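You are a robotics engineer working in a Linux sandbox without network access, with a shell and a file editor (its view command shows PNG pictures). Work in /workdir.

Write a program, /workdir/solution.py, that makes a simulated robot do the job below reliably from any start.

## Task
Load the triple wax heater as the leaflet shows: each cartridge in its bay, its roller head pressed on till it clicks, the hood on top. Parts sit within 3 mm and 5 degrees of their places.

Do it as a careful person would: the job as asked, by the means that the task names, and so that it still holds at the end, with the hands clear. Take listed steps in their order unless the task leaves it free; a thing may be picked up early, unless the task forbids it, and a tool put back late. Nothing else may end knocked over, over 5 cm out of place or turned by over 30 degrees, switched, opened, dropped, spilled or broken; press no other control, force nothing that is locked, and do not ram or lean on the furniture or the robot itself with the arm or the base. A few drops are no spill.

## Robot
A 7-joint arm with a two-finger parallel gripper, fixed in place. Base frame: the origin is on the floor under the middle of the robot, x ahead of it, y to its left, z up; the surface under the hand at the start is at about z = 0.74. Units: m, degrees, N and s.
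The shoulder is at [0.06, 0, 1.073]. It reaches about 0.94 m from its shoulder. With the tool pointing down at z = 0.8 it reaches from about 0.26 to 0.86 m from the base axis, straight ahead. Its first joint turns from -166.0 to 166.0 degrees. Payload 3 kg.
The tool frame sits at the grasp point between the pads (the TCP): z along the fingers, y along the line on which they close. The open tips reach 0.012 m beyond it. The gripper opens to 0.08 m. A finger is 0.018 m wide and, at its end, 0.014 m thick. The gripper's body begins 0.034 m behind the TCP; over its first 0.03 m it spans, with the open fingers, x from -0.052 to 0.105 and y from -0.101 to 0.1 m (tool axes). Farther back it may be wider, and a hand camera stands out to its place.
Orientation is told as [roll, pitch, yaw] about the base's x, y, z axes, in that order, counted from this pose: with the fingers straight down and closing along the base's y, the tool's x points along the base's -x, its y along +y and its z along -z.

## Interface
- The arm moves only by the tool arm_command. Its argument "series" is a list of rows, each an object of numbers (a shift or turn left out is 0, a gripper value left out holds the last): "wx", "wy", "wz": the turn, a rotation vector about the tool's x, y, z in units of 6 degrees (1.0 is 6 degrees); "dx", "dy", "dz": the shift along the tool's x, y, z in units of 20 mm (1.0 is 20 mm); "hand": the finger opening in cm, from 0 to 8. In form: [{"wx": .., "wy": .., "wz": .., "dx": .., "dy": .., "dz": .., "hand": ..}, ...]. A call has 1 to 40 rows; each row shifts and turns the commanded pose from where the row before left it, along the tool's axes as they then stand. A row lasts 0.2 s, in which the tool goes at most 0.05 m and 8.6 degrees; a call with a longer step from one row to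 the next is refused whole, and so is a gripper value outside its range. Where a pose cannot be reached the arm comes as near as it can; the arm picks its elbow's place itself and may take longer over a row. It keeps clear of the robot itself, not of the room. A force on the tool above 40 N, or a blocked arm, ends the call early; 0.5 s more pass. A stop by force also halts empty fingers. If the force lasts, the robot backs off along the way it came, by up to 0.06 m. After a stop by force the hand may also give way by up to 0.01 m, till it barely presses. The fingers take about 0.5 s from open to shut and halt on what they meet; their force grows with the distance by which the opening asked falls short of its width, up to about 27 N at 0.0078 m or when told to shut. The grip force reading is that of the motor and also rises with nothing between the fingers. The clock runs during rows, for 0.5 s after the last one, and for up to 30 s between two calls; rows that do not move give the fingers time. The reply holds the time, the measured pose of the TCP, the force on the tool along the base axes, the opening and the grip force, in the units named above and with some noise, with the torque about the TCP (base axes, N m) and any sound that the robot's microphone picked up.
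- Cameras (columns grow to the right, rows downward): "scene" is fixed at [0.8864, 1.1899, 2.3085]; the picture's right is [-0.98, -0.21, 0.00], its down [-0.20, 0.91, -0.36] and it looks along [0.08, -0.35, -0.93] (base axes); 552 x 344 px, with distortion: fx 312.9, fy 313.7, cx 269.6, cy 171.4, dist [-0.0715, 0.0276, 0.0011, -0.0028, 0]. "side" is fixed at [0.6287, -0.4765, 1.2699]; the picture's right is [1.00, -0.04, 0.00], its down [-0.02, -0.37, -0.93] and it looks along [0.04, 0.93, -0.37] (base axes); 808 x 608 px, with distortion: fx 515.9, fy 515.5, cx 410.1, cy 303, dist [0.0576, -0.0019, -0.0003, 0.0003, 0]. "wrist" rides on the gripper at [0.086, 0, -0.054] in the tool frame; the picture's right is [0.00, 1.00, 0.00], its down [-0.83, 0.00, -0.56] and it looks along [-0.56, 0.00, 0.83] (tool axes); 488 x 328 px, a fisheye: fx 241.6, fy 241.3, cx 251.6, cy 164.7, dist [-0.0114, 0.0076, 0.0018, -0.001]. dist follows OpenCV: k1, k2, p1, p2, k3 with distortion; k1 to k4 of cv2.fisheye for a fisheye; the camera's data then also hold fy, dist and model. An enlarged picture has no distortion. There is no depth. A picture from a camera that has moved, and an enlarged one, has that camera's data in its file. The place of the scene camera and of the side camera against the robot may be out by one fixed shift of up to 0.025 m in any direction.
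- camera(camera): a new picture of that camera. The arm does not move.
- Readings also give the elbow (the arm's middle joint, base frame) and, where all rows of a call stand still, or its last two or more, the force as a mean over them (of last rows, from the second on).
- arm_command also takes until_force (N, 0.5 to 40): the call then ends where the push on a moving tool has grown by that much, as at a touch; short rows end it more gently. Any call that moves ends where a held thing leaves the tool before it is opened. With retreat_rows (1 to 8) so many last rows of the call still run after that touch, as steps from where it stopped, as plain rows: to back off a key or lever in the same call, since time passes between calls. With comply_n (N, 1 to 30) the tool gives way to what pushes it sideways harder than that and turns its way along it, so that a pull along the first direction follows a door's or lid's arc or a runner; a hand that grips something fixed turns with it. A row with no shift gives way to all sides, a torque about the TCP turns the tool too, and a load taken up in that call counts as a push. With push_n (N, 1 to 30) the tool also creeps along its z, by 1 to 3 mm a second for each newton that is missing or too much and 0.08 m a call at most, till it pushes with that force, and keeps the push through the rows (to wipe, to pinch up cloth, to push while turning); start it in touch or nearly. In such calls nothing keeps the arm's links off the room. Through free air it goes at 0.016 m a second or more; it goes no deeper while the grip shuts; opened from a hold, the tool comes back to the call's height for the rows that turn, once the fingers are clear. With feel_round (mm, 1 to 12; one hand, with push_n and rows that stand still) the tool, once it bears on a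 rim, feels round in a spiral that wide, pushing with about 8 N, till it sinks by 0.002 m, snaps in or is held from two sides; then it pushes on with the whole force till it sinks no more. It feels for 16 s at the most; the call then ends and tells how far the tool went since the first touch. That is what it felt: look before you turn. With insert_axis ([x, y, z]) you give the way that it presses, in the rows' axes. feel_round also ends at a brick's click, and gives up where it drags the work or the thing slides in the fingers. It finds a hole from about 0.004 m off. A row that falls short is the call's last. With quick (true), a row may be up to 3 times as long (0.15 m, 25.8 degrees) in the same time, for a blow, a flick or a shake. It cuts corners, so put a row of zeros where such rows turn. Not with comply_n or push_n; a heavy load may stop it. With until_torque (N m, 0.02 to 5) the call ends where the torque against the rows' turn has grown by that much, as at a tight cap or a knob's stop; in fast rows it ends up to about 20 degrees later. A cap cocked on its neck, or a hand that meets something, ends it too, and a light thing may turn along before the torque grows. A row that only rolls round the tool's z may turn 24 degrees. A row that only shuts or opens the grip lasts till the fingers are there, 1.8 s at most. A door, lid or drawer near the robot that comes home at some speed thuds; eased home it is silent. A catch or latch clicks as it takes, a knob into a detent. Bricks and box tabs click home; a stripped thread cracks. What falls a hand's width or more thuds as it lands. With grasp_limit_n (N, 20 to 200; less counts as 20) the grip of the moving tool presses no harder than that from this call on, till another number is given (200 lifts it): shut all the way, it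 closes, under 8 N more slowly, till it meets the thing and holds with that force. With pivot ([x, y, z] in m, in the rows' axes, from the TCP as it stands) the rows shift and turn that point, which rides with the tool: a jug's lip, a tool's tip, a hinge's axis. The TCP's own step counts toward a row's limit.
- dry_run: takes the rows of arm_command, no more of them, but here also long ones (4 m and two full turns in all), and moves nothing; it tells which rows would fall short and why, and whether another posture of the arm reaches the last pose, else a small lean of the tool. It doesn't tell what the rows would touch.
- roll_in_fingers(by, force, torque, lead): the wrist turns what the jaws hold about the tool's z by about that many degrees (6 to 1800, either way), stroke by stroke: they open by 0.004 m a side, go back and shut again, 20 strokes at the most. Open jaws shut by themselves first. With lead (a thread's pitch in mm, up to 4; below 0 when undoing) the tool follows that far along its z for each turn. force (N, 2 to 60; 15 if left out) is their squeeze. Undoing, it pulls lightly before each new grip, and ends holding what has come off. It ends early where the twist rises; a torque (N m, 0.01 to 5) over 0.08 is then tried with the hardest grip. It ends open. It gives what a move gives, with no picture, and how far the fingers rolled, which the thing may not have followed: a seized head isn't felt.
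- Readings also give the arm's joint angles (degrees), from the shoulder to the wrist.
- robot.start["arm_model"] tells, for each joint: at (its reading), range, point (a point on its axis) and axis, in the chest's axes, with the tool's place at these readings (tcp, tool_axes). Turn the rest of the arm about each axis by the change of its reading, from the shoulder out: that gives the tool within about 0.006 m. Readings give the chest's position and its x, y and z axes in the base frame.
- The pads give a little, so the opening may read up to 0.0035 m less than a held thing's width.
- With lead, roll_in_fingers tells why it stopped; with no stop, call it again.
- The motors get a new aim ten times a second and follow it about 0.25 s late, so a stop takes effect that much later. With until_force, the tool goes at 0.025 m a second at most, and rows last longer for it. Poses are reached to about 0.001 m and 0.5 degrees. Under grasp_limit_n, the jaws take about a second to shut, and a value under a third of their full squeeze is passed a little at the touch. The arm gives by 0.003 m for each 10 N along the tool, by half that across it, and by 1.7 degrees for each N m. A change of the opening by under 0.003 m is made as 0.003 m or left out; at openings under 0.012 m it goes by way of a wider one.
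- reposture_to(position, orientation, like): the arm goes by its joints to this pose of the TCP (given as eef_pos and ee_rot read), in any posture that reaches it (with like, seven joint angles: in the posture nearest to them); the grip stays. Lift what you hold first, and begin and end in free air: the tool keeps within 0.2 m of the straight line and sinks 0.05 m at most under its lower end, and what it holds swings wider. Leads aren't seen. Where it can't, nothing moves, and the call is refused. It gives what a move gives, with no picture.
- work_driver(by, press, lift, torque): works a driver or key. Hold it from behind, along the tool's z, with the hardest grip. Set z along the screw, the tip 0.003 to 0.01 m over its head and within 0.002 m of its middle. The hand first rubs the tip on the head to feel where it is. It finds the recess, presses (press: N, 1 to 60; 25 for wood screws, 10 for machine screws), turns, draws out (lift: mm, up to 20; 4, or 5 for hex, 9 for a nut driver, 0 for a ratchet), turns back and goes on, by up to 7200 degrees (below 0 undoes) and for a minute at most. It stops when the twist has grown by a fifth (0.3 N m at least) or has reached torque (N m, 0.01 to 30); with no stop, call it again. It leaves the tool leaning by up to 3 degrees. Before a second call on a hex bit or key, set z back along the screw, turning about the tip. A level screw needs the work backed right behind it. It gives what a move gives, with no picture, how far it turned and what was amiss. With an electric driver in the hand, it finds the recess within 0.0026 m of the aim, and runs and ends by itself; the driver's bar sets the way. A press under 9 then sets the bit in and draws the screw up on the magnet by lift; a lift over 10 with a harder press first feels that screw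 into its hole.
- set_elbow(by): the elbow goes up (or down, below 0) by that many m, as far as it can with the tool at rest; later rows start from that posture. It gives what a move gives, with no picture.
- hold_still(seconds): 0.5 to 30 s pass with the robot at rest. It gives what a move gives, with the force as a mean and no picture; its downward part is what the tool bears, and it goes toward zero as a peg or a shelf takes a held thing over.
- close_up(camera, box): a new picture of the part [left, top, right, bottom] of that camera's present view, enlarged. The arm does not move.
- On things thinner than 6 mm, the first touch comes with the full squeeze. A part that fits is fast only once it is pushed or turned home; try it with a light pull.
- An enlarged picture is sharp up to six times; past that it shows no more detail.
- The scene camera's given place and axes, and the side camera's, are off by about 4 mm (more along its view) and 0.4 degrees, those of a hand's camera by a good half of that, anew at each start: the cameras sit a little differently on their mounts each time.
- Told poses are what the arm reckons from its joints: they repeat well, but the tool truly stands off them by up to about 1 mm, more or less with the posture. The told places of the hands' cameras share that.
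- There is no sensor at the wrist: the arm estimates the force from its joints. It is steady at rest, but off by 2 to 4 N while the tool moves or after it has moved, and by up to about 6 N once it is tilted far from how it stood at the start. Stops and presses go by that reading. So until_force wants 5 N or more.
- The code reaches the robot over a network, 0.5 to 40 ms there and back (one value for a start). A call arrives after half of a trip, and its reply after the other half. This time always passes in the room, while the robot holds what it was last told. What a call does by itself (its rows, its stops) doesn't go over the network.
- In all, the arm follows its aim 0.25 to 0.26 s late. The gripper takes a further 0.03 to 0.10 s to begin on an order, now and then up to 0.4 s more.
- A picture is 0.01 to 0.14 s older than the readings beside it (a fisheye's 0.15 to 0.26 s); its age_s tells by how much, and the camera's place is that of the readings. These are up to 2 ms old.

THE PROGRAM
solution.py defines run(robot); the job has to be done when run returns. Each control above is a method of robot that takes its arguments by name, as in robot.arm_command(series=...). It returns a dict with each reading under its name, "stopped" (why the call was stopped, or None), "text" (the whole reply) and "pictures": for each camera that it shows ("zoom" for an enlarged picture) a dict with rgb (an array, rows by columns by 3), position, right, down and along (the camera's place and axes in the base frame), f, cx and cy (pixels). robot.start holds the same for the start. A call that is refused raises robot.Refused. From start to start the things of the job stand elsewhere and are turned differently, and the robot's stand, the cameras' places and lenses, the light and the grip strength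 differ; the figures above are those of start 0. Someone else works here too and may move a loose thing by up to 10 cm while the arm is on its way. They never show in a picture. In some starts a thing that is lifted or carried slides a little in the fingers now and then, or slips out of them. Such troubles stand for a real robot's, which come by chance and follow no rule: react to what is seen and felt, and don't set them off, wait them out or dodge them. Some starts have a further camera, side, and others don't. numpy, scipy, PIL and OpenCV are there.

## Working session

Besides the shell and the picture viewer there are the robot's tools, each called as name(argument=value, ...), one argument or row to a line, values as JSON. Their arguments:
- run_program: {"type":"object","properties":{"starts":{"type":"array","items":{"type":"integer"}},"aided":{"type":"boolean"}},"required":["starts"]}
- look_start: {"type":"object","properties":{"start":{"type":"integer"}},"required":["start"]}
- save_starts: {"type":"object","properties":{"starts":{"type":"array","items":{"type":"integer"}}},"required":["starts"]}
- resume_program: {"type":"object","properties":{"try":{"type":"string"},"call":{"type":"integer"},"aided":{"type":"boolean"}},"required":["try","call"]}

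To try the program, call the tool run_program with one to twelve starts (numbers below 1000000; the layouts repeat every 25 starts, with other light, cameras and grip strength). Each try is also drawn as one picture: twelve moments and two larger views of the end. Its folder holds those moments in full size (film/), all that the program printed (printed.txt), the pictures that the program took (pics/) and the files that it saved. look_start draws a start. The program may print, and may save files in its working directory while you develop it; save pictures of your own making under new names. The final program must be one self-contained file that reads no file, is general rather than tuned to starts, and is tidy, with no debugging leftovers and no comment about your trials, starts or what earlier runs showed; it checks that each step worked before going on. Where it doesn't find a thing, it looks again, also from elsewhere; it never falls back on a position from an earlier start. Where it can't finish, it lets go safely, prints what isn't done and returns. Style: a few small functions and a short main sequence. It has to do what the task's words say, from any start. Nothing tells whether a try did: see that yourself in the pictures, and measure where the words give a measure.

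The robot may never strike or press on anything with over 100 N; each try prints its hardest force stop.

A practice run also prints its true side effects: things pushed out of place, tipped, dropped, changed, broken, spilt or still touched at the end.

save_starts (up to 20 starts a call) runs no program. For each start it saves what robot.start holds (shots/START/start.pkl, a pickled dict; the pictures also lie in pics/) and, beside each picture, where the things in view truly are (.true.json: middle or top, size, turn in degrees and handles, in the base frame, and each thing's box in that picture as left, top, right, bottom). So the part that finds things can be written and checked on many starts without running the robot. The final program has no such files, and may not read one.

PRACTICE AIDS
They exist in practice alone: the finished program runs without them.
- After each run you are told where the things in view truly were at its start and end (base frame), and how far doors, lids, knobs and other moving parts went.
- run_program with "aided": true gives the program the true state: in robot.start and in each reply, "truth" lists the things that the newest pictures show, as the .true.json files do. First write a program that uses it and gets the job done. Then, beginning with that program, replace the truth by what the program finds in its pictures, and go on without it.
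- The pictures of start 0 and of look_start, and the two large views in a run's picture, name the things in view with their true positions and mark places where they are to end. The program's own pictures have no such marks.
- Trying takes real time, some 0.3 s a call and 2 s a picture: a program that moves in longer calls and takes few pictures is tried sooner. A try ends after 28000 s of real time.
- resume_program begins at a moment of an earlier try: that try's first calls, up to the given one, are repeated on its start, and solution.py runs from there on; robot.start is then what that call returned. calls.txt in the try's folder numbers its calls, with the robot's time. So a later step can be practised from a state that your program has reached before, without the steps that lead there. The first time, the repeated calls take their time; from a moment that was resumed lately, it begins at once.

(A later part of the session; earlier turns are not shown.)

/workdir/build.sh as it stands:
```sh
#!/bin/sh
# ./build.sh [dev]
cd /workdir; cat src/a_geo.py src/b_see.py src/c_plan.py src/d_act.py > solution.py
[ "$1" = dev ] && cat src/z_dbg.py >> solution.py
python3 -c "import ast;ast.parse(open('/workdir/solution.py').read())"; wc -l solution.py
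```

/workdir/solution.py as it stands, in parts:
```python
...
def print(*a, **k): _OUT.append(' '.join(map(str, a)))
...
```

```bash
cd /workdir && cat src/c_plan.py; cat src/z_dbg.py; cat show.sh
```

```text
# ---------------------------------------------------------------- planning

HOVER, LIFT = 0.075, 0.04
POINT, SHUT_TIPS = Shape([block(2, 2, -1, 1, UNSEEN)]), Shape([block(18, 29.2, -6, 12.2, UNSEEN)])


class Kinematics:
    """The arm's model. Joint angles are in degrees, one posture to a row."""

    def __init__(self, start):
        model, chest = start["arm_model"], np.array(start["chest position"])
        self.zero, (self.low, self.high) = np.array(model["at"]), np.array(model["range"]).T
        self.axes, self.points = unit(np.array(model["axis"])), model["point"] + chest
        self.tool = frame(Rotation.from_matrix(np.transpose(model["tool_axes"])).as_matrix(), model["tcp"] + chest)

    def chain(self, joints):
        """The tool's pose, and a point on each joint's axis, and these axes."""
        link, points, axes = np.eye(4), [], []
        for axis, point, angle in zip(self.axes, self.points, np.radians(joints - self.zero).T):
            turned = rotation(angle[:, None] * axis)
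            link = link @ frame(turned, point - turned @ point)
            points.append(link[:, :3, :3] @ point + link[:, :3, 3])
            axes.append(link[:, :3, :3] @ axis)
        return link @ self.tool, np.stack(points, 1), np.stack(axes, 1)

    def solve(self, hands, seed=None):
        """Postures for hand poses, with the elbow on top or as in the seed, and the degrees they keep from limits."""
        heading, yaw = azimuth(hands[:, :3, 3]), hands @ HAND_DOWN
        yaw = np.degrees(np.arctan2(yaw[:, 1, 0] - yaw[:, 0, 1], yaw[:, 0, 0] + yaw[:, 1, 1]))
        joints = np.tile([0.0, 20, 0, 105, 0, 55, 0], (len(hands), 1))
        joints[:, 0], joints[:, 6] = heading, heading - yaw
        if seed is not None:
            joints[:] = seed
        for _ in range(14):
            tool, points, axes = self.chain(joints)
            miss, axes[:, 2] = difference(hands, tool), 0
            slopes = np.concatenate([np.cross(axes, tool[:, None, :3, 3] - points), axes], 2)
            step = np.linalg.solve(slopes @ slopes.swapaxes(1, 2) + 3e-4 * np.eye(7), slopes @ miss[..., None])[..., 0]
            joints = joints + np.degrees(step / np.maximum(abs(step).max(1, keepdims=True) / 0.5, 1))
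        if seed is None:
            joints[:, 6] = (joints[:, 6] - self.low[6] + 16) % 360 + self.low[6] - 16
        return joints, np.minimum(joints - self.low, self.high - joints).min(1) * (norm(miss) < 5e-4)


def gaps(poses, shape, things, far=0.05):
    """How far a shape stays from the things at each of its poses, up to far; by separating axes between their boxes."""
    if len(poses) > 8000:
        return np.concatenate([gaps(half, shape, things, far) for half in np.array_split(poses, 2)])
    result = np.full(len(poses), far)
    own, own_halves = poses[:, None] @ shape.boxes[0], shape.boxes[1]
    for thing in things:
        for box, halves in zip(inverse(thing.pose @ thing.shape.boxes[0]), thing.shape.boxes[1]):
            centres = own[..., :3, 3] @ box[:3, :3].T + box[:3, 3]
            pose, piece = np.nonzero(norm((abs(centres) - halves).clip(0)) - norm(own_halves) < result[:, None])
            sides = (box[:3, :3] @ own[pose, piece, :3, :3]).swapaxes(1, 2)
            crossed = np.cross(sides[:, :, None], np.eye(3)).reshape(-1, 9, 3)
            axes = np.concatenate([sides, sides * 0 + np.eye(3), unit(crossed)], 1)
            apart = (abs(axes @ centres[pose, piece, :, None])[..., 0] - abs(axes) @ halves
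                     - (abs(axes @ sides.swapaxes(1, 2)) * own_halves[piece, None]).sum(2))
            np.minimum.at(result, pose, apart.max(1))
    return result


def arm_gaps(kinematics, joints, things):
    """How far the wrist and the forearm stay from the things and the table, up to 5 cm."""
    points = kinematics.chain(joints)[1]
    balls = (points[:, 6], 0.06), (points[:, 5], 0.075), (0.65 * points[:, 5] + 0.35 * points[:, 3], 0.09)
    return np.min([gaps(frame(position=centre), POINT, things, radius + 0.05).clip(None, centre[:, 2] - TABLE_Z)
                   - radius for centre, radius in balls], 0)


def crowding(gap, least, tight):
    """A cost that is 1 at a tight gap and endless below the least one."""
    return np.where(gap < least, np.inf, (tight / np.maximum(gap, 1e-4)) ** 2)


def lean_costs(hands, limit=72):
    lean = tilt(hands @ HAND_DOWN)
    return np.where(lean < limit, (lean / 60) ** 2, np.inf)


def stance_costs(kinematics, hands, opening, things, costs, strictness=1.0):
    """The costs, plus what speaks against bringing the hand straight down to each pose."""
    shape = hand_shape(opening)
    costs = costs + lean_costs(hands, 80 - 8 * strictness)
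    costs += crowding(shape.lowest(hands) - TABLE_Z, 0.002 * (4 * strictness - 3), 0.002)
    for height, least in ((0, 0.0015), (0.02, 0.0015), (0.045, 0.0015), (HOVER, 0.004)):
        live = np.flatnonzero(np.isfinite(costs))
        costs[live] += crowding(gaps(shift(z=height) @ hands[live], shape, things), least * strictness, 0.003)
    for height in (0, HOVER):
        live = np.flatnonzero(np.isfinite(costs))
        if len(live):
            joints, room = kinematics.solve(shift(z=height) @ hands[live])
            from_straight = np.minimum(joints[:, 3] - 30, joints[:, 5])
            costs[live] += crowding(np.minimum(room, from_straight), 10 * strictness, 12)
            costs[live] += crowding(arm_gaps(kinematics, joints, things), 0.005 * strictness, 0.01)
    return costs


def free_spots(scene, part, count=10):
    """Scattered, roomy places well inside the table and in easy reach; their costs vary once the part is much handled.

    Places near the part are best, and those to which it need not be lifted over anything."""
    points = np.stack(np.meshgrid(np.arange(-0.6, 0.8, 0.04), np.arange(-0.7, 0.7, 0.04), [TABLE_Z]), -1).reshape(-1, 3)
    reach, things = norm((points - SHOULDER)[:, :2]), scene.known(part)
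    points = points[(scene.inset(points) > 0.1) & (reach > 0.38) & (reach < 0.68)]
    room = gaps(frame(position=points), POINT, things, 0.2)
    costs = crowding(room, 0.04, 0.09) + 3 * norm(points - part.centre) + crowding(scene.inset(points), 0, 0.24)
    costs += RANDOM.random(len(costs)) * max(part.handled - 3, 0) / 2
    on_way = frame(position=np.linspace([*part.centre[:2], TABLE_Z], points, 9)[2:-2] + 0.05 * UP)
    costs += 2 * (np.min([gaps(places, POINT, things) for places in on_way], 0) < 0.03)
    best, ranks = [], costs.copy()
    for _ in range(count):
        best.append(ranks.argmin())
        ranks += crowding(norm(points - points[best[-1]]), 0.01, 0.05)
    return points[best], costs[best]


@dataclass(eq=False)
class Move:
    """How a part is to be held (the hand's pose in its frame, width and opening in mm), and where it is to go."""
    part: Part
    grasp: np.ndarray = None
    width: float = 0.0
    opening: int = 0
    goal: np.ndarray = None
    seats: bool = False
    cost: float = np.inf

    def grip(self):
        return Grip(self.width, self.grasp[None], np.zeros(1))

    def over_goal(self):
        return shift(z=self.part.headroom if self.seats else LIFT) @ self.goal @ self.grasp


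def cheapest(moves):
    return min(moves, key=lambda move: move.cost)


def best_goal(kinematics, scene, part, held, opening, goals, seats=False):
    """The cheapest move that brings a part, held by one of the grasps, to the goal that goes with that grasp."""
    costs = stance_costs(kinematics, goals @ held.grasps, opening, scene.known(part), held.costs)
    if not np.isfinite(costs).any():
        return Move(part)
    best = costs.argmin()
    return Move(part, held.grasps[best], held.width, opening, goals[best], seats, costs[best])


def seating(kinematics, scene, part, held, opening):
    """The best move into a part's seat; a hard push wants a nearly upright hand."""
    lean = tilt(held.grasps @ HAND_DOWN)
    chosen = np.flatnonzero(lean < (19 if part.force > 10 else 40)).repeat(2)
    goals, grasps = scene.heater.pose @ part.seat @ ACROSS[np.arange(len(chosen)) % 2], held.grasps[chosen]
    costs = (held.costs + (lean / 20) ** 2)[chosen]
    costs += crowding(gaps(goals @ grasps, hand_shape(held.width), scene.known(part)), 0.0003, 0.0003)
    return best_goal(kinematics, scene, part, Grip(held.width, grasps, costs), opening, goals, seats=True)


def retaking_costs(kinematics, part, goals, things, costs):
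    """The costs, plus what speaks against taking a part up again from each goal: to seat it, or to stand it up."""
    lying, option = tilt(goals) > 45, part.grips[0]
    toward_top = turn("z", np.degrees(np.arctan2(goals[:, 1, 2], goals[:, 0, 2])) + 180) @ turn("y", -33)
    slanted = frame(position=part.shape.centre(goals) + 0.02 * UP) @ toward_top @ HAND_DOWN
    plainest = option.grasps[np.argmin(option.costs + tilt(option.grasps @ HAND_DOWN))]
    from_above = levelled(goals) @ ACROSS[:, None] @ plainest
    ways = [(slanted, 80, lying)] + [(hands, option.width + 20, ~lying) for hands in from_above]
    return np.min([stance_costs(kinematics, hands, opening, things, np.where(applies, costs, np.inf))
                   for hands, opening, applies in ways], 0)


def setting_down(kinematics, scene, part, held, opening, away_from=()):
    """The best move onto a free spot of the table, if possible well away from the parts named."""
    stands, costs = (np.array(column) for column in zip(*part.stands, (frame(part.pose[:3, :3]), AS_IT_IS)))
    stands = shift(z=-part.shape.lowest(stands)) @ stands
    hands = stands[:, None] @ held.grasps
    costs = costs[:, None] + held.costs + 9 * abs(hands[..., 2, 1])
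    costs += crowding(hand_shape(opening).lowest(hands), 0.0022, 0.002)
    spots, spot_costs = free_spots(scene, part)
    best = np.argsort((costs + lean_costs(hands)).ravel())[:5]
    best, spot, yaw = (index.ravel() for index in np.meshgrid(best, range(len(spots)), np.arange(0, 360, 20)))
    stand, grasp = np.unravel_index(best, costs.shape)
    goals, things = frame(position=spots[spot]) @ turn("z", yaw) @ stands[stand], scene.known(part)
    costs = costs[stand, grasp] + spot_costs[spot] + 0.1 * norm(difference(goals, part.pose)[:, 3:])
    costs += crowding(gaps(goals, part.shape, things), 0.015, 0.02)
    costs += 30 * (0.2 - gaps(goals, part.shape, away_from, 0.2))
    costs = retaking_costs(kinematics, part, goals, things, costs)
    return best_goal(kinematics, scene, part, Grip(held.width, held.grasps[grasp], costs), opening, goals)


def placing(kinematics, scene, part, held, opening, due):
    """The best move for a part held by one of the grasps: into its seat if it is due, or else onto the table."""
    if part not in due:
        return setting_down(kinematics, scene, part, held, opening, away_from=due)
    move = seating(kinematics, scene, part, held, opening) if held.width == part.grips[0].width else Move(part)
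    if move.cost > held.costs.min() + UPRIGHT:
        move = cheapest([move, setting_down(kinematics, scene, part, held, opening)])
    return move


def reach_costs(kinematics, scene, part, hands, opening, costs, hand):
    """The costs, plus what speaks against reaching for a part in these ways: travel, crowding and earlier mishaps."""
    away = difference(shift(z=HOVER) @ hands, hand)
    costs = costs + 0.1 * norm(away[:, 3:]) + 0.7 * ~is_near(away)
    costs += sum(5 * is_near(difference(hands, mishap) / 2) for mishap in part.mishaps)
    return stance_costs(kinematics, hands, opening, scene.known(part), costs)


def best_pick(kinematics, scene, part, hand, due):
    """The best way to pick a part up and to bring it nearer to its seat."""
    moves = [Move(part)]
    for option, slack in ((option, slack) for option in part.grips for slack in (20, 9)):
        hands, opening = part.pose @ option.grasps, round(option.width + slack)
        live = np.flatnonzero(np.isfinite(lean_costs(hands)) & (abs(hands[:, 2, 1]) < 0.6))
        costs = option.costs[live] + crowding(gaps(hands[live], hand_shape(opening), [part]), 0.002, 0.003)
        costs = reach_costs(kinematics, scene, part, hands[live], opening, costs, hand)
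        if costs.min(initial=np.inf) < cheapest(moves).cost:
            held = Grip(option.width, option.grasps[live[np.isfinite(costs)]], costs[np.isfinite(costs)])
            moves.append(placing(kinematics, scene, part, held, opening, due))
    return cheapest(moves)


def free_share(part, poses, things):
    """For each of its poses, the share of a part's upright grasps that are clear of the things."""
    clear = []
    for option in part.grips:
        shape, hands = hand_shape(option.width + 14), part.pose @ option.grasps
        for grasp in option.grasps[(tilt(hands @ HAND_DOWN) < 25) & (shape.lowest(hands) > TABLE_Z + 0.002)][::13]:
            clear.append(gaps(poses @ grasp, shape, things, 0.005) > 0.004)
    return np.sum(clear, 0) / max(len(clear), 1)


def promising_pushes(scene, part, count=8):
    """The shifts along the table that best begin a part's way to where it can be taken, and their costs."""
    lengths = np.array([0.015, 0.03, 0.05, 0.07, 0.1, 0.13, 0.16, 0.2])
    ways = turn("z", np.arange(0, 360, 15))[:, None, :3, 0] * lengths[:, None]
    goals, things = frame(position=ways.reshape(-1, 3) + 0.003 * UP) @ part.pose, scene.known(part)
    centres = part.shape.centre(goals)
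    overlap = (0.002 - gaps(goals, part.shape, things)).clip(0) + (0.06 - scene.inset(centres)).clip(0)
    costs = 60 * (norm((centres - SHOULDER)[:, :2]) - 0.68).clip(0) - 10 * np.sqrt(free_share(part, goals, things))
    costs = costs.reshape(len(ways), -1) + 200 * overlap.reshape(len(ways), -1).cumsum(1)
    costs += 25 * lengths + 9 * (lengths < 0.02)
    best = np.argsort(costs.min(1))[:count]
    return ways[best, costs[best].argmin(1).clip(None, 3)], costs[best].min(1)


def fingertip_places(scene, part, pushes):
    """For each push a random place of the fingertips, and its cost: behind the part, or on top if it lies flat."""
    count, (body, halves) = len(pushes), part.shape.pieces[0].box
    places = part.centre - RANDOM.uniform(0.015, part.shape.radius + 0.025, (count, 1)) * unit(pushes)
    places[:, 2] = TABLE_Z + RANDOM.choice([0.004, 0.013], count)
    costs = 50 * (places[:, 2] - TABLE_Z) + 8 * (1 - abs(unit(pushes) @ part.pose[:3, :3]).max(1))
    if part not in scene.heads and tilt(part.pose) > 45:
        top = abs(part.pose[2, :3]).argmax()
        spots = RANDOM.uniform(-1, 1, (count // 10, 3)) * (halves - 0.01)
        costs[:len(spots)] = 1 + 20 * norm(spots)
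        spots[:, top] = np.sign(part.pose[2, top]) * (halves[top] + 0.005)
        places[:len(spots)] = apply(part.pose @ body, spots)
    return places, costs


def best_slide(kinematics, scene, part, hand, draws=150000):
    """The best of many random ways to slide a part with shut fingers."""
    (pushes, push_costs), shut = promising_pushes(scene, part), hand_shape(0)
    push = RANDOM.integers(len(pushes), size=draws)
    places, costs = fingertip_places(scene, part, pushes[push])
    hands = frame(rotation(RANDOM.normal(0, [0.5, 0.5, 0], (draws, 3))), places)
    hands = hands @ turn("z", RANDOM.uniform(0, 360, draws)) @ HAND_DOWN @ shift(z=-0.0122)
    hands = shift(z=places[:, 2] - SHUT_TIPS.lowest(hands)) @ hands
    live = abs(gaps(hands, SHUT_TIPS, [part], 0.01) - 0.005) < 0.002
    hands, pushes, costs = hands[live], pushes[push[live]], (costs + push_costs[push] + 2 * lean_costs(hands, 60))[live]
    for above in (0, 0.02):
        costs += crowding(gaps(shift(z=above) @ hands, shut, [part], 0.01), 0.003, 0)
    for share in (0, 0.25, 0.5, 0.75):
        costs += crowding(gaps(frame(position=share * pushes) @ hands, shut, scene.known(part), 0.01), 0.0015, 0.002)
    costs = reach_costs(kinematics, scene, part, hands, 0, costs, hand)
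    goals = frame(position=pushes) @ part.pose
    return best_goal(kinematics, scene, part, Grip(0, inverse(part.pose) @ hands, costs), 0, goals)


def next_move(kinematics, scene, due, hand):
    """A move for the first due part that can be taken; else one that takes a neighbour away, or slides a due part."""
    near = [other for other in scene.known() if isinstance(other, Part) and other not in due and other.handled < 3
            and gaps(other.pose[None], other.shape, due, 0.1)[0] < 0.08]
    near.sort(key=lambda part: part is not scene.hood)
    moves = (best_pick(kinematics, scene, part, hand, due) for part in due + near)
    move = next((move for move in moves if move.goal is not None), None)
    return move or cheapest(best_slide(kinematics, scene, part, hand) for part in due)


def is_near(steps):
    return (norm(steps[..., :3]) < 0.02) & (norm(steps[..., 3:]) < 0.2)


def path_through(kinematics, postures, straight):
    """Postures along lines in joint space that ease out and in, spaced so that each step fits in a row.

    If straight, they are bent so that the grasp point keeps to straight lines; None where the arm cannot do so."""
    path, points = [postures[:1]], [kinematics.chain(postures[:1])[0][:, :3, 3]]
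    for start, end in zip(postures, postures[1:]):
        hands = kinematics.chain(np.linspace(start, end, 9))[0]
        steps = difference(hands[1:], hands[:-1])
        count = int(8 * max(norm(steps[:, :3]).max() / 0.028, norm(steps[:, 3:]).max() / 0.09)) + 1
        shares = (1 - np.cos(np.arange(1, count + 1) * np.pi / count)) / 2
        path.append(start + np.outer(shares, end - start))
        points.append(hands[0, :3, 3] + np.outer(shares, hands[-1, :3, 3] - hands[0, :3, 3]))
    path = np.vstack(path)
    if not straight:
        return path
    path, room = kinematics.solve(frame(kinematics.chain(path)[0][:, :3, :3], np.vstack(points)), path)
    return path if room.min() > 3 and abs(np.diff(path, axis=0)).max() < 16 else None


def paths(kinematics, joints, ends, loaded):
    """Paths between two poses of the hand, direct or by way of higher and nearer ones, each with the height it adds.

    A load may keep to straight lines, and one that is far out may be drawn in before it is raised."""
    postures = np.vstack([kinematics.solve(ends[:1], joints)[0], kinematics.solve(ends[1:])[0]])
    outward = (ends[:, :3, 3] - SHOULDER) * [1, 1, 0]
    ways, detours = [(0, postures)], [(1, [0, 1]), (0.55, [0, 1])]
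    if loaded and norm(outward[0]) > 0.7:
        detours += [(0.67, [0, 1]), (0.67, [0, 0, 1])]
    for rise, (reach, by_ends) in product((0, 0.04, 0.09, 0.15, 0.24), detours):
        vias = (frame(position=-unit(outward) * (norm(outward) - reach).clip(0)[:, None]) @ ends)[by_ends]
        vias[-2:, 2, 3] = ends[:, 2, 3].max() + rise
        vias, room = kinematics.solve(vias, postures[by_ends])
        if room.min() > 0:
            ways.append((rise, np.insert(postures, 1, vias, 0)))
    for (rise, way), straight in product(ways, {False, loaded}):
        path = path_through(kinematics, way, straight)
        if path is not None:
            yield rise, path


def fall_risk(scene, shape, poses):
    """For each pose, from 0 to 1: how easily a part that fell from there would end off the table or out of reach."""
    centres = shape.centre(poses)
    margin = np.minimum(scene.inset(centres), 0.87 - norm((centres - SHOULDER)[:, :2]))
    return np.exp(-margin.clip(0) / (0.02 + 0.25 * (shape.lowest(poses) - TABLE_Z).clip(0)))


def routes(kinematics, scene, joints, ends, opening, held):
    """Hand paths between two poses that are clear of all things, best first."""
    things, found = scene.known(held and held.part), []
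    for rise, path in paths(kinematics, joints, ends, held is not None):
        hands, cost = kinematics.chain(path)[0], len(path) / 30 + 3 * rise
        loads, gap = [(hand_shape(opening), hands)], arm_gaps(kinematics, path, things)
        if held:
            loads.append((held.part.shape, hands @ inverse(held.grasp)))
            cost += fall_risk(scene, *loads[1]).sum() / 2
        for shape, poses in loads:
            gap = np.min([gap, gaps(poses, shape, things), shape.lowest(poses) - TABLE_Z], 0)
        if gap.min() > min(0.012, 0.7 * gap[0], 0.7 * gap[-1]) or gap.min() == gap[0]:
            found.append((cost + crowding(gap.clip(0.003), 0, 0.012).sum() / 3, hands))
    return [hands for _, hands in sorted(found, key=lambda route: route[0])]


# ---- development hooks (not part of the final program)
import pickle, time, traceback, resource
LOG, _T0 = [], time.time()
_KEYS = {'roller': 'roller head board', 'cartridge': 'cartridge board', 'heater': 'triple'}
_TRUTH, _OUT, _print = {}, [], print
def print(*a, **k): _OUT.append(' '.join(map(str, a)))
def _note(*a): print('[%4.0f]' % _ARM[0].reading['clock'], *a, flush=True)
def _err(t):
    k = t.name.split()[0]; k = _KEYS.get(k, k)
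    g = next((v for n, v in _TRUTH.items() if k in n), None)
    if g is None or t.pose is None: return ''
    c = t.pose @ np.r_[0, 0, g['size'][2] / 2, 1]; yaw = np.degrees(np.arctan2(t.pose[1, 0], t.pose[0, 0]))
    return 'err(%.1f %.1f %.1f y%.1f t%.1f)' % (*(c[:3] - g['centre']) * 1e3, (yaw - g['yaw'] + 90) % 180 - 90, tilt(t.pose) - g['tilt'])
_ARM, _SC = [], []
class _Robot:
    def __init__(s, r): s.r, s.start, s.Refused, s.n = r, r.start, r.Refused, 0
    def __getattr__(s, name):
        def call(**kw):
            r = getattr(s.r, name)(**kw); s.n += 1
            for t in r.get('truth') or []: _TRUTH[t['name']] = t
            if r.get('pictures'):
                a, sc = _ARM[0], _SC[0]
                pc = next(iter(r['pictures'].values()))
                LOG.append(dict(pic=dict(pc, rgb=cv2.imencode('.png', pc['rgb'])[1]), r={k: v for k, v in a.reading.items() if k != 'pictures'}, truth=r.get('truth'), n=s.n,
                                poses={t.name: t.pose for t in sc.things}, mount=sc.mount, balance=sc.balance, held=a.held and (a.held.part.name, a.held.grasp), tag=name))
            heard = [l for l in r['text'].split('\n') if l.startswith('heard')]
            if name == 'dry_run':
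                if 'every row is in reach' not in r['text']: _note('DRY', r['text'][:150].replace('\n', ' '))
            elif name == 'reposture_to': _note('UNWIND', _ARM[0].reading['joint angles'], '->', r['joint angles'], r['stopped'])
            elif name == 'set_elbow': _note('elbow', _ARM[0].reading['joint angles'], '->', r['joint angles'], r['stopped'])
            elif heard or r.get('stopped'): _note('  #%d' % s.n, heard, str(r.get('stopped'))[:60], r.get('force'))
            return r
        return call
def _wrap(name, before=None, after=None):
    f = globals()[name]
    def g(*a, **k):
        if before: before(*a, **k)
        r = f(*a, **k)
        if after: after(r, *a, **k)
        return r
    globals()[name] = g
_Arm, _Scene = Arm, Scene
def Arm(robot): _ARM.append(_Arm(_Robot(robot))); return _ARM[0]
def Scene(): _SC.append(_Scene()); return _SC[0]
def _after_survey(r, arm, sc, st):
    _note('survey #%d' % arm.robot.n, 'mount', np.round(difference(sc.mount, np.eye(4)) * np.repeat([1e3, 57.3], 3), 1))
    for t in sc.things: print('        ', t.name, 'None' if t.pose is None else '%s t%.0f q%.2f %.2f %s' % (np.round(t.centre, 3), tilt(t.pose), *t.quality, _err(t)))
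_wrap('survey', after=_after_survey)
def _acc(thing, fit, shaded=False):
    old = thing.pose; d = difference(fit[0], old); thing.pose = fit[0]; e = _err(thing); thing.pose = old
    _note('   look L%d #%d %s q%.2f %.2f d%.1fmm %.1fdeg %s' % (len(LOG), _ARM[0].robot.n, thing.name, *fit[1], norm(thing.shape.centre(fit[0]) - thing.centre) * 1e3, norm(d[3:]) * 57.3, e))
_wrap('accept', before=_acc)
_improved, _LAST = improved, [None]
def improved(*a): _LAST[0] = _improved(*a); return _LAST[0]
def _home(r, arm, sc, p):
    if _LAST[0]: _note('   seat L%d %s %s q%.2f %.2f dz %.1f click %s' % (len(LOG), p.name, r, *_LAST[0][1], (_LAST[0][0][2, 3] - seat_near(sc, p)[2, 3]) * 1e3, arm.heard_click))
_wrap('looks_home', before=lambda *a: _LAST.__setitem__(0, None), after=_home)
def _mv(m): return '%s t%.0f c%.1f w%d/%d l%.0f>%.0f %s' % (m.part.name, tilt(m.part.pose), m.cost, m.width, m.opening, tilt(m.part.pose @ m.grasp @ HAND_DOWN), tilt(m.goal @ m.grasp @ HAND_DOWN), 'SEAT' if m.seats else 't%.0f %s' % (tilt(m.goal), np.round(m.goal[:2, 3], 2)))
_wrap('take', before=lambda arm, m: _note('TAKE #%d' % arm.robot.n, _mv(m), 'q', np.round(arm.reading['joint angles'])), after=lambda r, arm, m: _note('   holds', arm.opening, arm.reading['gripper_force']))
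def _let(arm, opening):
    m = arm.held
    if m is None: return _note('   let go #%d' % arm.robot.n)
    goal = seat_near(_SC[0], m.part) if m.seats else m.goal
    d = difference(arm.pose @ inverse(m.grasp), goal); _note('   let go #%d' % arm.robot.n, 'off', np.round(d[:3] @ goal[:3, :3] * 1e3, 1), np.round(d[3:] @ goal[:3, :3] * 57.3, 1), arm.reading['force'])
_wrap('let_go', before=_let)
_wrap('square', before=lambda *a: _note('   SQUARE'))
_wrap('push', after=lambda r, arm, p, h: _note('   push -> %.1f' % (r * 1e3)))
_wrap('settle', after=lambda r, arm, sc, p: _note('SEATED' if r else 'NOT HOME', p.name))
_wrap('press', after=lambda r, arm, sc, p: _note('   PRESS -> %.1f' % (r * 1e3)))
_N = [0]
class _Enough(Exception): pass
def _cap(arm, sc):
    _N[0] += 1
    if _N[0] > MAX_SURPRISES or arm.reading['clock'] > 1900: raise _Enough
_wrap('recover', before=_cap)
MAX_SURPRISES, DROP = 12, 0.0
_RNG, _travel, _NDROP = [], _Arm.travel, [0]
def _dropping_travel(arm, scene, goal):
    if not _RNG: _RNG.append(np.random.default_rng(int(arm.robot.start['pictures']['wrist']['rgb'].sum())))
    if arm.held and _NDROP[0] < 6 and not is_near(difference(goal, arm.pose)) and _RNG[0].random() < DROP * (1.5 if arm.held.seats else 0.5):
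        hands = arm.route(scene, goal)
        if hands is not None:
            share = _RNG[0].random() ** 0.6; _NDROP[0] += 1
            arm.command(arm.rows(hands[1:2 + int(share * (len(hands) - 1))]))
            part, arm.held = arm.held.part, None
            arm.command([{'hand': min(8, arm.opening / 10 + 1.5)}])
            _note('TEST DROP', part.name, 'at %.2f' % share, np.round(arm.pose[:3, 3], 3))
            raise Surprise(f'test drop of the {part.name}', part)
    _travel(arm, scene, goal)
_Arm.travel = _dropping_travel
_run = run
def run(robot):
    try: _run(robot)
    except _Enough: print('DEV CAP; left:', [t.name for t in _SC[0].things if isinstance(t, Part)])
    except Exception: traceback.print_exc(); print(traceback.format_exc())
    finally:
        pickle.dump(LOG, open('log.pkl', 'wb')); open('full.txt', 'w').write('\n'.join(_OUT))
        _print('\n'.join(l for l in _OUT if l.startswith(('Looking', 'The heater', 'Not inst', 'DEV'))), 'real %.0f cpu %.0f rss %.0f' % (time.time() - _T0, time.process_time(), resource.getrusage(resource.RUSAGE_SELF).ru_maxrss / 1024))
#!/bin/sh
# ./show.sh RUN : condensed log
grep -v -e 'look L.*heater q0.[5-9]' -e rested runs/$1/full.txt | sed -e 's/stopped in row \([0-9]*\): the force on the tool changed by as much a/touch r\1/' | cut -c1-170
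```

```bash
cd /workdir && sed -n 1,220p src/b_see.py
```

```text
# ---------------------------------------------------------------- pictures

PAD_OUTLINE = np.array([[8.5, 39, 10.3], [8.5, 49.6, 10.3], [8.5, 49.6, -3.7], [8.5, 39, -14]])
TABLE_HUE = np.array([0.85, 1.0, 0.87])
SHADES = {
    TABLE: [(99, 121, 103), (122, 148, 130), (133, 160, 140), (160, 192, 170), (169, 196, 175)],
    WOOD: [(75, 54, 23), (129, 116, 78), (162, 154, 113), (195, 187, 141), (255, 254, 206)],
    WHITE: [(117, 117, 120), (214, 214, 215), (234, 235, 235), (254, 255, 253)],
    HONEY: [(169, 126, 12), (194, 153, 34), (236, 184, 87), (241, 213, 128)],
    ROSE: [(132, 77, 74), (183, 116, 124), (233, 163, 180), (245, 195, 211), (255, 220, 238)],
    ALOE: [(58, 114, 44), (96, 159, 83), (139, 195, 134), (180, 195, 149)],
    BLUE: [(16, 64, 113), (63, 128, 204), (105, 156, 215)],
    PURPLE: [(40, 9, 74), (96, 68, 148), (172, 142, 194)],
    TINT: [(131, 121, 114), (142, 143, 125), (163, 110, 90), (190, 135, 118), (202, 187, 176)],
    DARK: [(20, 20, 20), (40, 38, 36)],
}


def colour_features(rgb):
    red, green, blue = np.moveaxis(np.asarray(rgb, np.float32), -1, 0)
    bright = np.maximum(np.maximum(red, green), blue) + 30
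    return np.stack([(red - (green + blue) / 2) / bright, 0.866 * (green - blue) / bright, 0.12 * np.log(bright)], -1)


def classify(rgb):
    """The colour whose shade is nearest, for each pixel."""
    shades = colour_features([shade for group in SHADES.values() for shade in group])
    names = np.array([colour for colour, group in SHADES.items() for _ in group], np.uint8)
    return names[(colour_features(rgb) @ shades.T - (shades ** 2).sum(1) / 2).argmax(-1)]


def evidence_table():
    """How much seeing one colour (column) speaks for a surface of another (row)."""
    table = np.zeros((UNSEEN + 1, UNSEEN + 1), np.float32)
    table[:UNSEEN, [TABLE, WOOD]] = -1
    table[range(DARK), range(DARK)] = 1
    table[WHITE, TINT] = table[TINT, WHITE] = table[TINT, ROSE] = 0.4
    table[TINT, WOOD], table[HONEY, WOOD] = -0.5, 0.2
    return table


EVIDENCE = evidence_table()


def table_pixels(rgb):
    red, green, blue = np.moveaxis(cv2.GaussianBlur(rgb, (0, 0), 1.5) + 4.0, -1, 0)
    return (green > 1.06 * red) & (green > 1.02 * blue) & (green < 250)


def straightened(picture):
    """A fisheye picture as a pinhole picture: pixels, which of them hold something, and their centre."""
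    lens = np.array([[picture["f"], 0, picture["cx"]], [0, picture["fy"], picture["cy"]], [0, 0, 1]])
    pinhole = np.array([[picture["f"], 0, 380], [0, picture["f"], 230], [0, 0, 1]])
    distortion = np.array(picture["dist"])
    u, v = cv2.fisheye.initUndistortRectifyMap(lens, distortion, np.eye(3), pinhole, (760, 460), cv2.CV_32F)
    height, width = picture["rgb"].shape[:2]
    filled = (u > 1) & (v > 1) & (u < width - 2) & (v < height - 2)
    return cv2.remap(picture["rgb"], u, v, cv2.INTER_CUBIC), filled, pinhole[:2, 2]


def camera_pose(picture):
    axes = np.c_[picture["right"], picture["down"], picture["along"]]
    return frame(Rotation.from_matrix(axes).as_matrix(), picture["position"])


def nearest_edge(image, pixels, along, reach, rising):
    """Whether there is an edge across from each pixel within its reach, and where; if rising, from dark to light."""
    across, steps = along[:, ::-1] * [-1, 1], np.linspace(-1, 1, 25)
    line = pixels[:, None] + across[:, None] * (reach[:, None] * steps)[..., None]
    gap = (across * np.maximum(reach / 12, 0.7)[:, None])[:, None]

    def sample(spots):
        return sum(cv2.remap(image, np.float32(spots + side * along[:, None]), None, cv2.INTER_LINEAR,
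                             borderMode=cv2.BORDER_REPLICATE) for side in (-1, 1)) / 2

    step = sample(line + gap) - sample(line - gap)
    step = step.clip(0) if rising else norm(np.atleast_3d(step))
    peaks = (step[:, 1:-1] >= step[:, 2:]) & (step[:, 1:-1] > step[:, :-2]) & (step[:, 1:-1] > 2)
    score = peaks * np.minimum(step[:, 1:-1], 14) * np.exp(-steps[1:-1] ** 2)
    rows, best = np.arange(len(step)), score.argmax(1) + 1
    before, peak, after = step[rows, best - 1], step[rows, best], step[rows, best + 1]
    offset = steps[best] + (before - after) / np.minimum(before - 2 * peak + after, -1e-6) / 24
    return score.max(1) > 0, pixels + across * (offset * reach)[:, None]


class View:
    """A picture of the wrist camera, with each pixel's colour named and the hand as it then stood."""

    def __init__(self, picture, hand, scene):
        self.told, self.hand, self.scene, self.f = camera_pose(picture), hand, scene, picture["f"]
        rgb, filled, self.centre = picture["rgb"], True, np.array([picture["cx"], picture["cy"]])
        self.wide = picture.get("model") == "fisheye"
        if self.wide:
            rgb, filled, self.centre = straightened(picture)
        self.size, self.stride = np.array(rgb.shape[1::-1]), 2 if self.wide else 3
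        rgb = cv2.GaussianBlur(rgb.astype(np.float32), (0, 0), 0.6 if self.wide else 1.0)
        self.lab = cv2.cvtColor(rgb / 255, cv2.COLOR_RGB2Lab) * np.float32([1, 1.5, 1.5])
        self.colours = np.where(filled, classify((rgb * scene.balance).clip(0, 255)), UNSEEN).astype(np.uint8)
        self.table = cv2.GaussianBlur(cv2.medianBlur(np.uint8(self.colours == TABLE), 3) * np.float32(20), (0, 0), 1)
        v, u = np.mgrid[:self.size[1]:self.stride, :self.size[0]:self.stride]
        self.grid, self.grid_shape = unit(np.dstack([u - self.centre[0], v - self.centre[1], u * 0 + self.f])), u.shape
        self.seen, self.casts = self.colours[v, u].ravel(), {}

    @property
    def pose(self):
        return self.told @ self.scene.mount

    def project(self, points):
        """Pixels of points, their distances, and whether they fall in the picture."""
        pose = self.pose
        local = (points - pose[:3, 3]) @ pose[:3, :3]
        pixels = local[..., :2] * (self.f / np.maximum(local[..., 2:], 1e-3)) + self.centre
        inside = (pixels > 1) & (pixels < self.size - 4)
        return pixels, norm(local), inside[..., 0] & inside[..., 1]

    def cast(self, thing, pose):
        return thing.shape.cast(pose, self.pose[:3, 3], self.grid.reshape(-1, 3) @ self.pose[:3, :3].T)

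    def backdrop(self, without=None):
        """Depth and colour that the hand and the known things, bar one, give to each cell of the grid."""
        depth, colour = np.full(len(self.seen), np.inf, np.float32), np.full(len(self.seen), TABLE, np.uint8)
        for thing in [self.hand] + self.scene.known(without):
            if thing not in self.casts or self.casts[thing][0] is not thing.pose:
                self.casts[thing] = (thing.pose, *self.cast(thing, thing.pose))
            _, its_depth, its_colour = self.casts[thing]
            depth, colour = np.minimum(depth, its_depth), np.where(its_depth < depth, its_colour, colour)
        return depth, colour

    def votes(self, thing, colour):
        """For each cell: how much it speaks for (+) or against (-) that colour, and how far the sight is free."""
        depth, expected = self.backdrop(thing)
        opaque = np.isfinite(depth) & (expected != TINT) & (expected != UNSEEN)
        votes = np.where(opaque & (self.seen == expected) & (expected != colour), -0.7, EVIDENCE[colour, self.seen])
        lookalike = np.isfinite(depth) & (EVIDENCE[colour, expected] > 0.3) | (expected == UNSEEN)
        lookalike = ndimage.binary_dilation(lookalike.reshape(self.grid_shape), iterations=1 + self.wide)
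        return np.where(lookalike.ravel(), votes.clip(None, 0), votes), depth

    def voter(self, thing, colour):
        """A function that gives this view's votes on points in space."""
        votes, depth = self.votes(thing, colour)

        def at(points):
            pixels, distance, inside = self.project(points)
            cells = (pixels / self.stride + 0.5).astype(int)
            cells = np.where(inside, cells[..., 1] * self.grid_shape[1] + cells[..., 0], 0)
            return votes[cells] * (inside & (distance < depth[cells] + 0.003))
        return at

    def spill(self, thing, spot):
        """A function that gives the share of the thing's colour round a spot which poses leave uncovered."""
        shape, (centre, distance, _) = thing.shape, self.project(spot)
        own = ndimage.binary_opening((self.votes(thing, shape.colours[-1])[0] > 0.9).reshape(self.grid_shape))
        open_table = ndimage.binary_opening((self.seen == TABLE).reshape(self.grid_shape))
        own &= (ndimage.binary_dilation(open_table, iterations=2) if shape.flat
                else ~ndimage.binary_erosion(own, iterations=2))
        pixels, scale = np.argwhere(own)[:, ::-1] * self.stride, self.f / distance
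        pixels = RANDOM.permutation(pixels[norm(pixels - centre) < 1.4 * shape.radius * scale])[:60]
        directions = turn("z", np.arange(0, 360, 22.5))[:, 0, :2].T

        def share(poses):
            corners = self.project(apply(poses, shape.corners))[0].swapaxes(0, 1)
            outline = (corners @ directions).max(0).T + shape.swell.max() * scale
            beyond = (np.float32(pixels @ directions).T[:, None] - np.float32(outline)[..., None]).max(0) / scale
            return (beyond / (0.003 + shape.radius / 20)).clip(0, 1).sum(1) / (len(pixels) + 5)
        return share

    def edges(self, thing, pose, reach):
        """Visible edge points of a thing, and the planes through the eye in which the picture has edges near them."""
        eye = self.pose[:3, 3]
        local_eye = (eye - pose[:3, 3]) @ pose[:3, :3]
        outlines = [piece.outline(local_eye) for piece in thing.shape.pieces]
        owner = np.repeat(np.arange(len(outlines)), [len(points) for points, _ in outlines])
        local, tangents = (np.vstack(part) for part in zip(*outlines))
        points = apply(pose, local)
        pixels, distance, shown = self.project(points)
        rays = unit(points - eye)
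        for other, its_pose in [(thing, pose)] + [(t, t.pose) for t in [self.hand] + self.scene.known(thing)]:
            offset = other.shape.centre(its_pose) - eye
            in_line = (rays @ offset) ** 2 > offset @ offset - other.shape.radius ** 2
            if (in_line & shown & (distance > norm(offset) - other.shape.radius)).any():
                its_eye, its_rays = (eye - its_pose[:3, 3]) @ its_pose[:3, :3], rays @ its_pose[:3, :3]
                for index, piece in enumerate(other.shape.pieces):
                    if piece.solid and piece.colour != TINT:
                        its_own = (owner == index) & (other is thing)
                        shown &= its_own | (piece.entry(its_eye, its_rays) > distance - 0.001)
        shown[shown] = self.colours[pixels[shown, 1].astype(int), pixels[shown, 0].astype(int)] != UNSEEN
        if not shown.any():
            return np.zeros((0, 3)), np.zeros((0, 3)), np.zeros(0, bool)
        image = self.lab if reach < 0.01 else self.table
        return self.paired(points[shown], tangents[shown] @ pose[:3, :3].T, reach, image)

    def pad_outline(self):
        """Points and directions on the edges of the black pads of the wide open fingers."""
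        sides = [apply(self.hand.pose, PAD_OUTLINE[::-side] * [1, side, 1] / 1000) for side in (-1, 1)]
        lines = [np.linspace(a, b, 9) for corners in sides for a, b in zip(corners, corners[1:])]
        return np.vstack([line[2:-2] for line in lines]), np.vstack([unit(np.diff(line, axis=0)[3:]) for line in lines])

    def pad_edges(self, reach):
        return self.paired(*self.pad_outline(), reach, self.lab[..., 0].clip(None, 50), rising=True)

    def pad_contrast(self, shifts):
        """For each shift of the camera, how well the pads' outline then parts dark from light."""
        points, tangents = self.pad_outline()
        points = points - (shifts @ self.pose[:3, :3].T)[:, None]
        pixels, lightness = self.project(points)[0], self.lab[..., 0].clip(None, 50)
        across = unit(self.project(points + 1e-4 * tangents)[0] - pixels)[..., ::-1] * [-1, 1]
        return sum(side * cv2.remap(lightness, np.float32(pixels + side * across), None, cv2.INTER_LINEAR).sum(1)
                   for side in (-1.5, 1.5))

    def paired(self, points, tangents, reach, image, rising=False):
        pixels, distance, _ = self.project(points)
        along = unit(self.project(points + 1e-4 * tangents)[0] - pixels)
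        found, hits = nearest_edge(image, pixels, along, np.maximum(reach * self.f / distance, 2), rising)
        planes = np.cross(np.c_[hits - self.centre, np.full(len(hits), self.f)], np.c_[along, np.zeros(len(hits))])
        return points, unit(planes) @ self.pose[:3, :3].T, found


# ---------------------------------------------------------------- fitting shapes to pictures
```

```bash
cd /workdir && ./build.sh && awk 'length>120' solution.py; python3 -m pyflakes solution.py 2>&1 | head; grep -n -i -E 'truth|pickle|open\(|debug|trial|run [0-9]|start [0-9]' solution.py; python3 - <<'E'
import ast,re,collections
src=open('solution.py').read()
t=ast.parse(src)
names=set()
for n in ast.walk(t):
    if isinstance(n,(ast.FunctionDef,ast.ClassDef)): names.add(n.name)
for n in t.body:
    if isinstance(n,ast.Assign):
        for x in ast.walk(n):
            if isinstance(x,ast.Name) and isinstance(x.ctx,ast.Store): names.add(x.id)
for n in sorted(names):
    if len(re.findall(r'\b'+n+r'\b',src))<2: print('unused',n)
L=sorted([(n.end_lineno-n.lineno+1,n.name) for n in ast.walk(t) if isinstance(n,ast.FunctionDef)])[::-1]
print(L[:8],len(L))
E
cp -r src src_030; cp solution.py clean_030.py; md5sum solution.py; df -h /workdir | tail -1; free -m
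```

```text
1722 solution.py
python3.13: No module named pyflakes
unused run
[(29, 'survey'), (28, 'propose'), (24, 'edges'), (21, 'calibrate'), (21, '__init__'), (20, 'take'), (19, 'paths'), (19, 'find_closely')] 164
3ac26802a5587a01d49f00a31aeb4cfe  solution.py
/dev/vda        252G  6.5G   75G   8% /
               total        used        free      shared  buff/cache   available
Mem:            3984         323        3718          13         132        3660
Swap:              0           0           0
```

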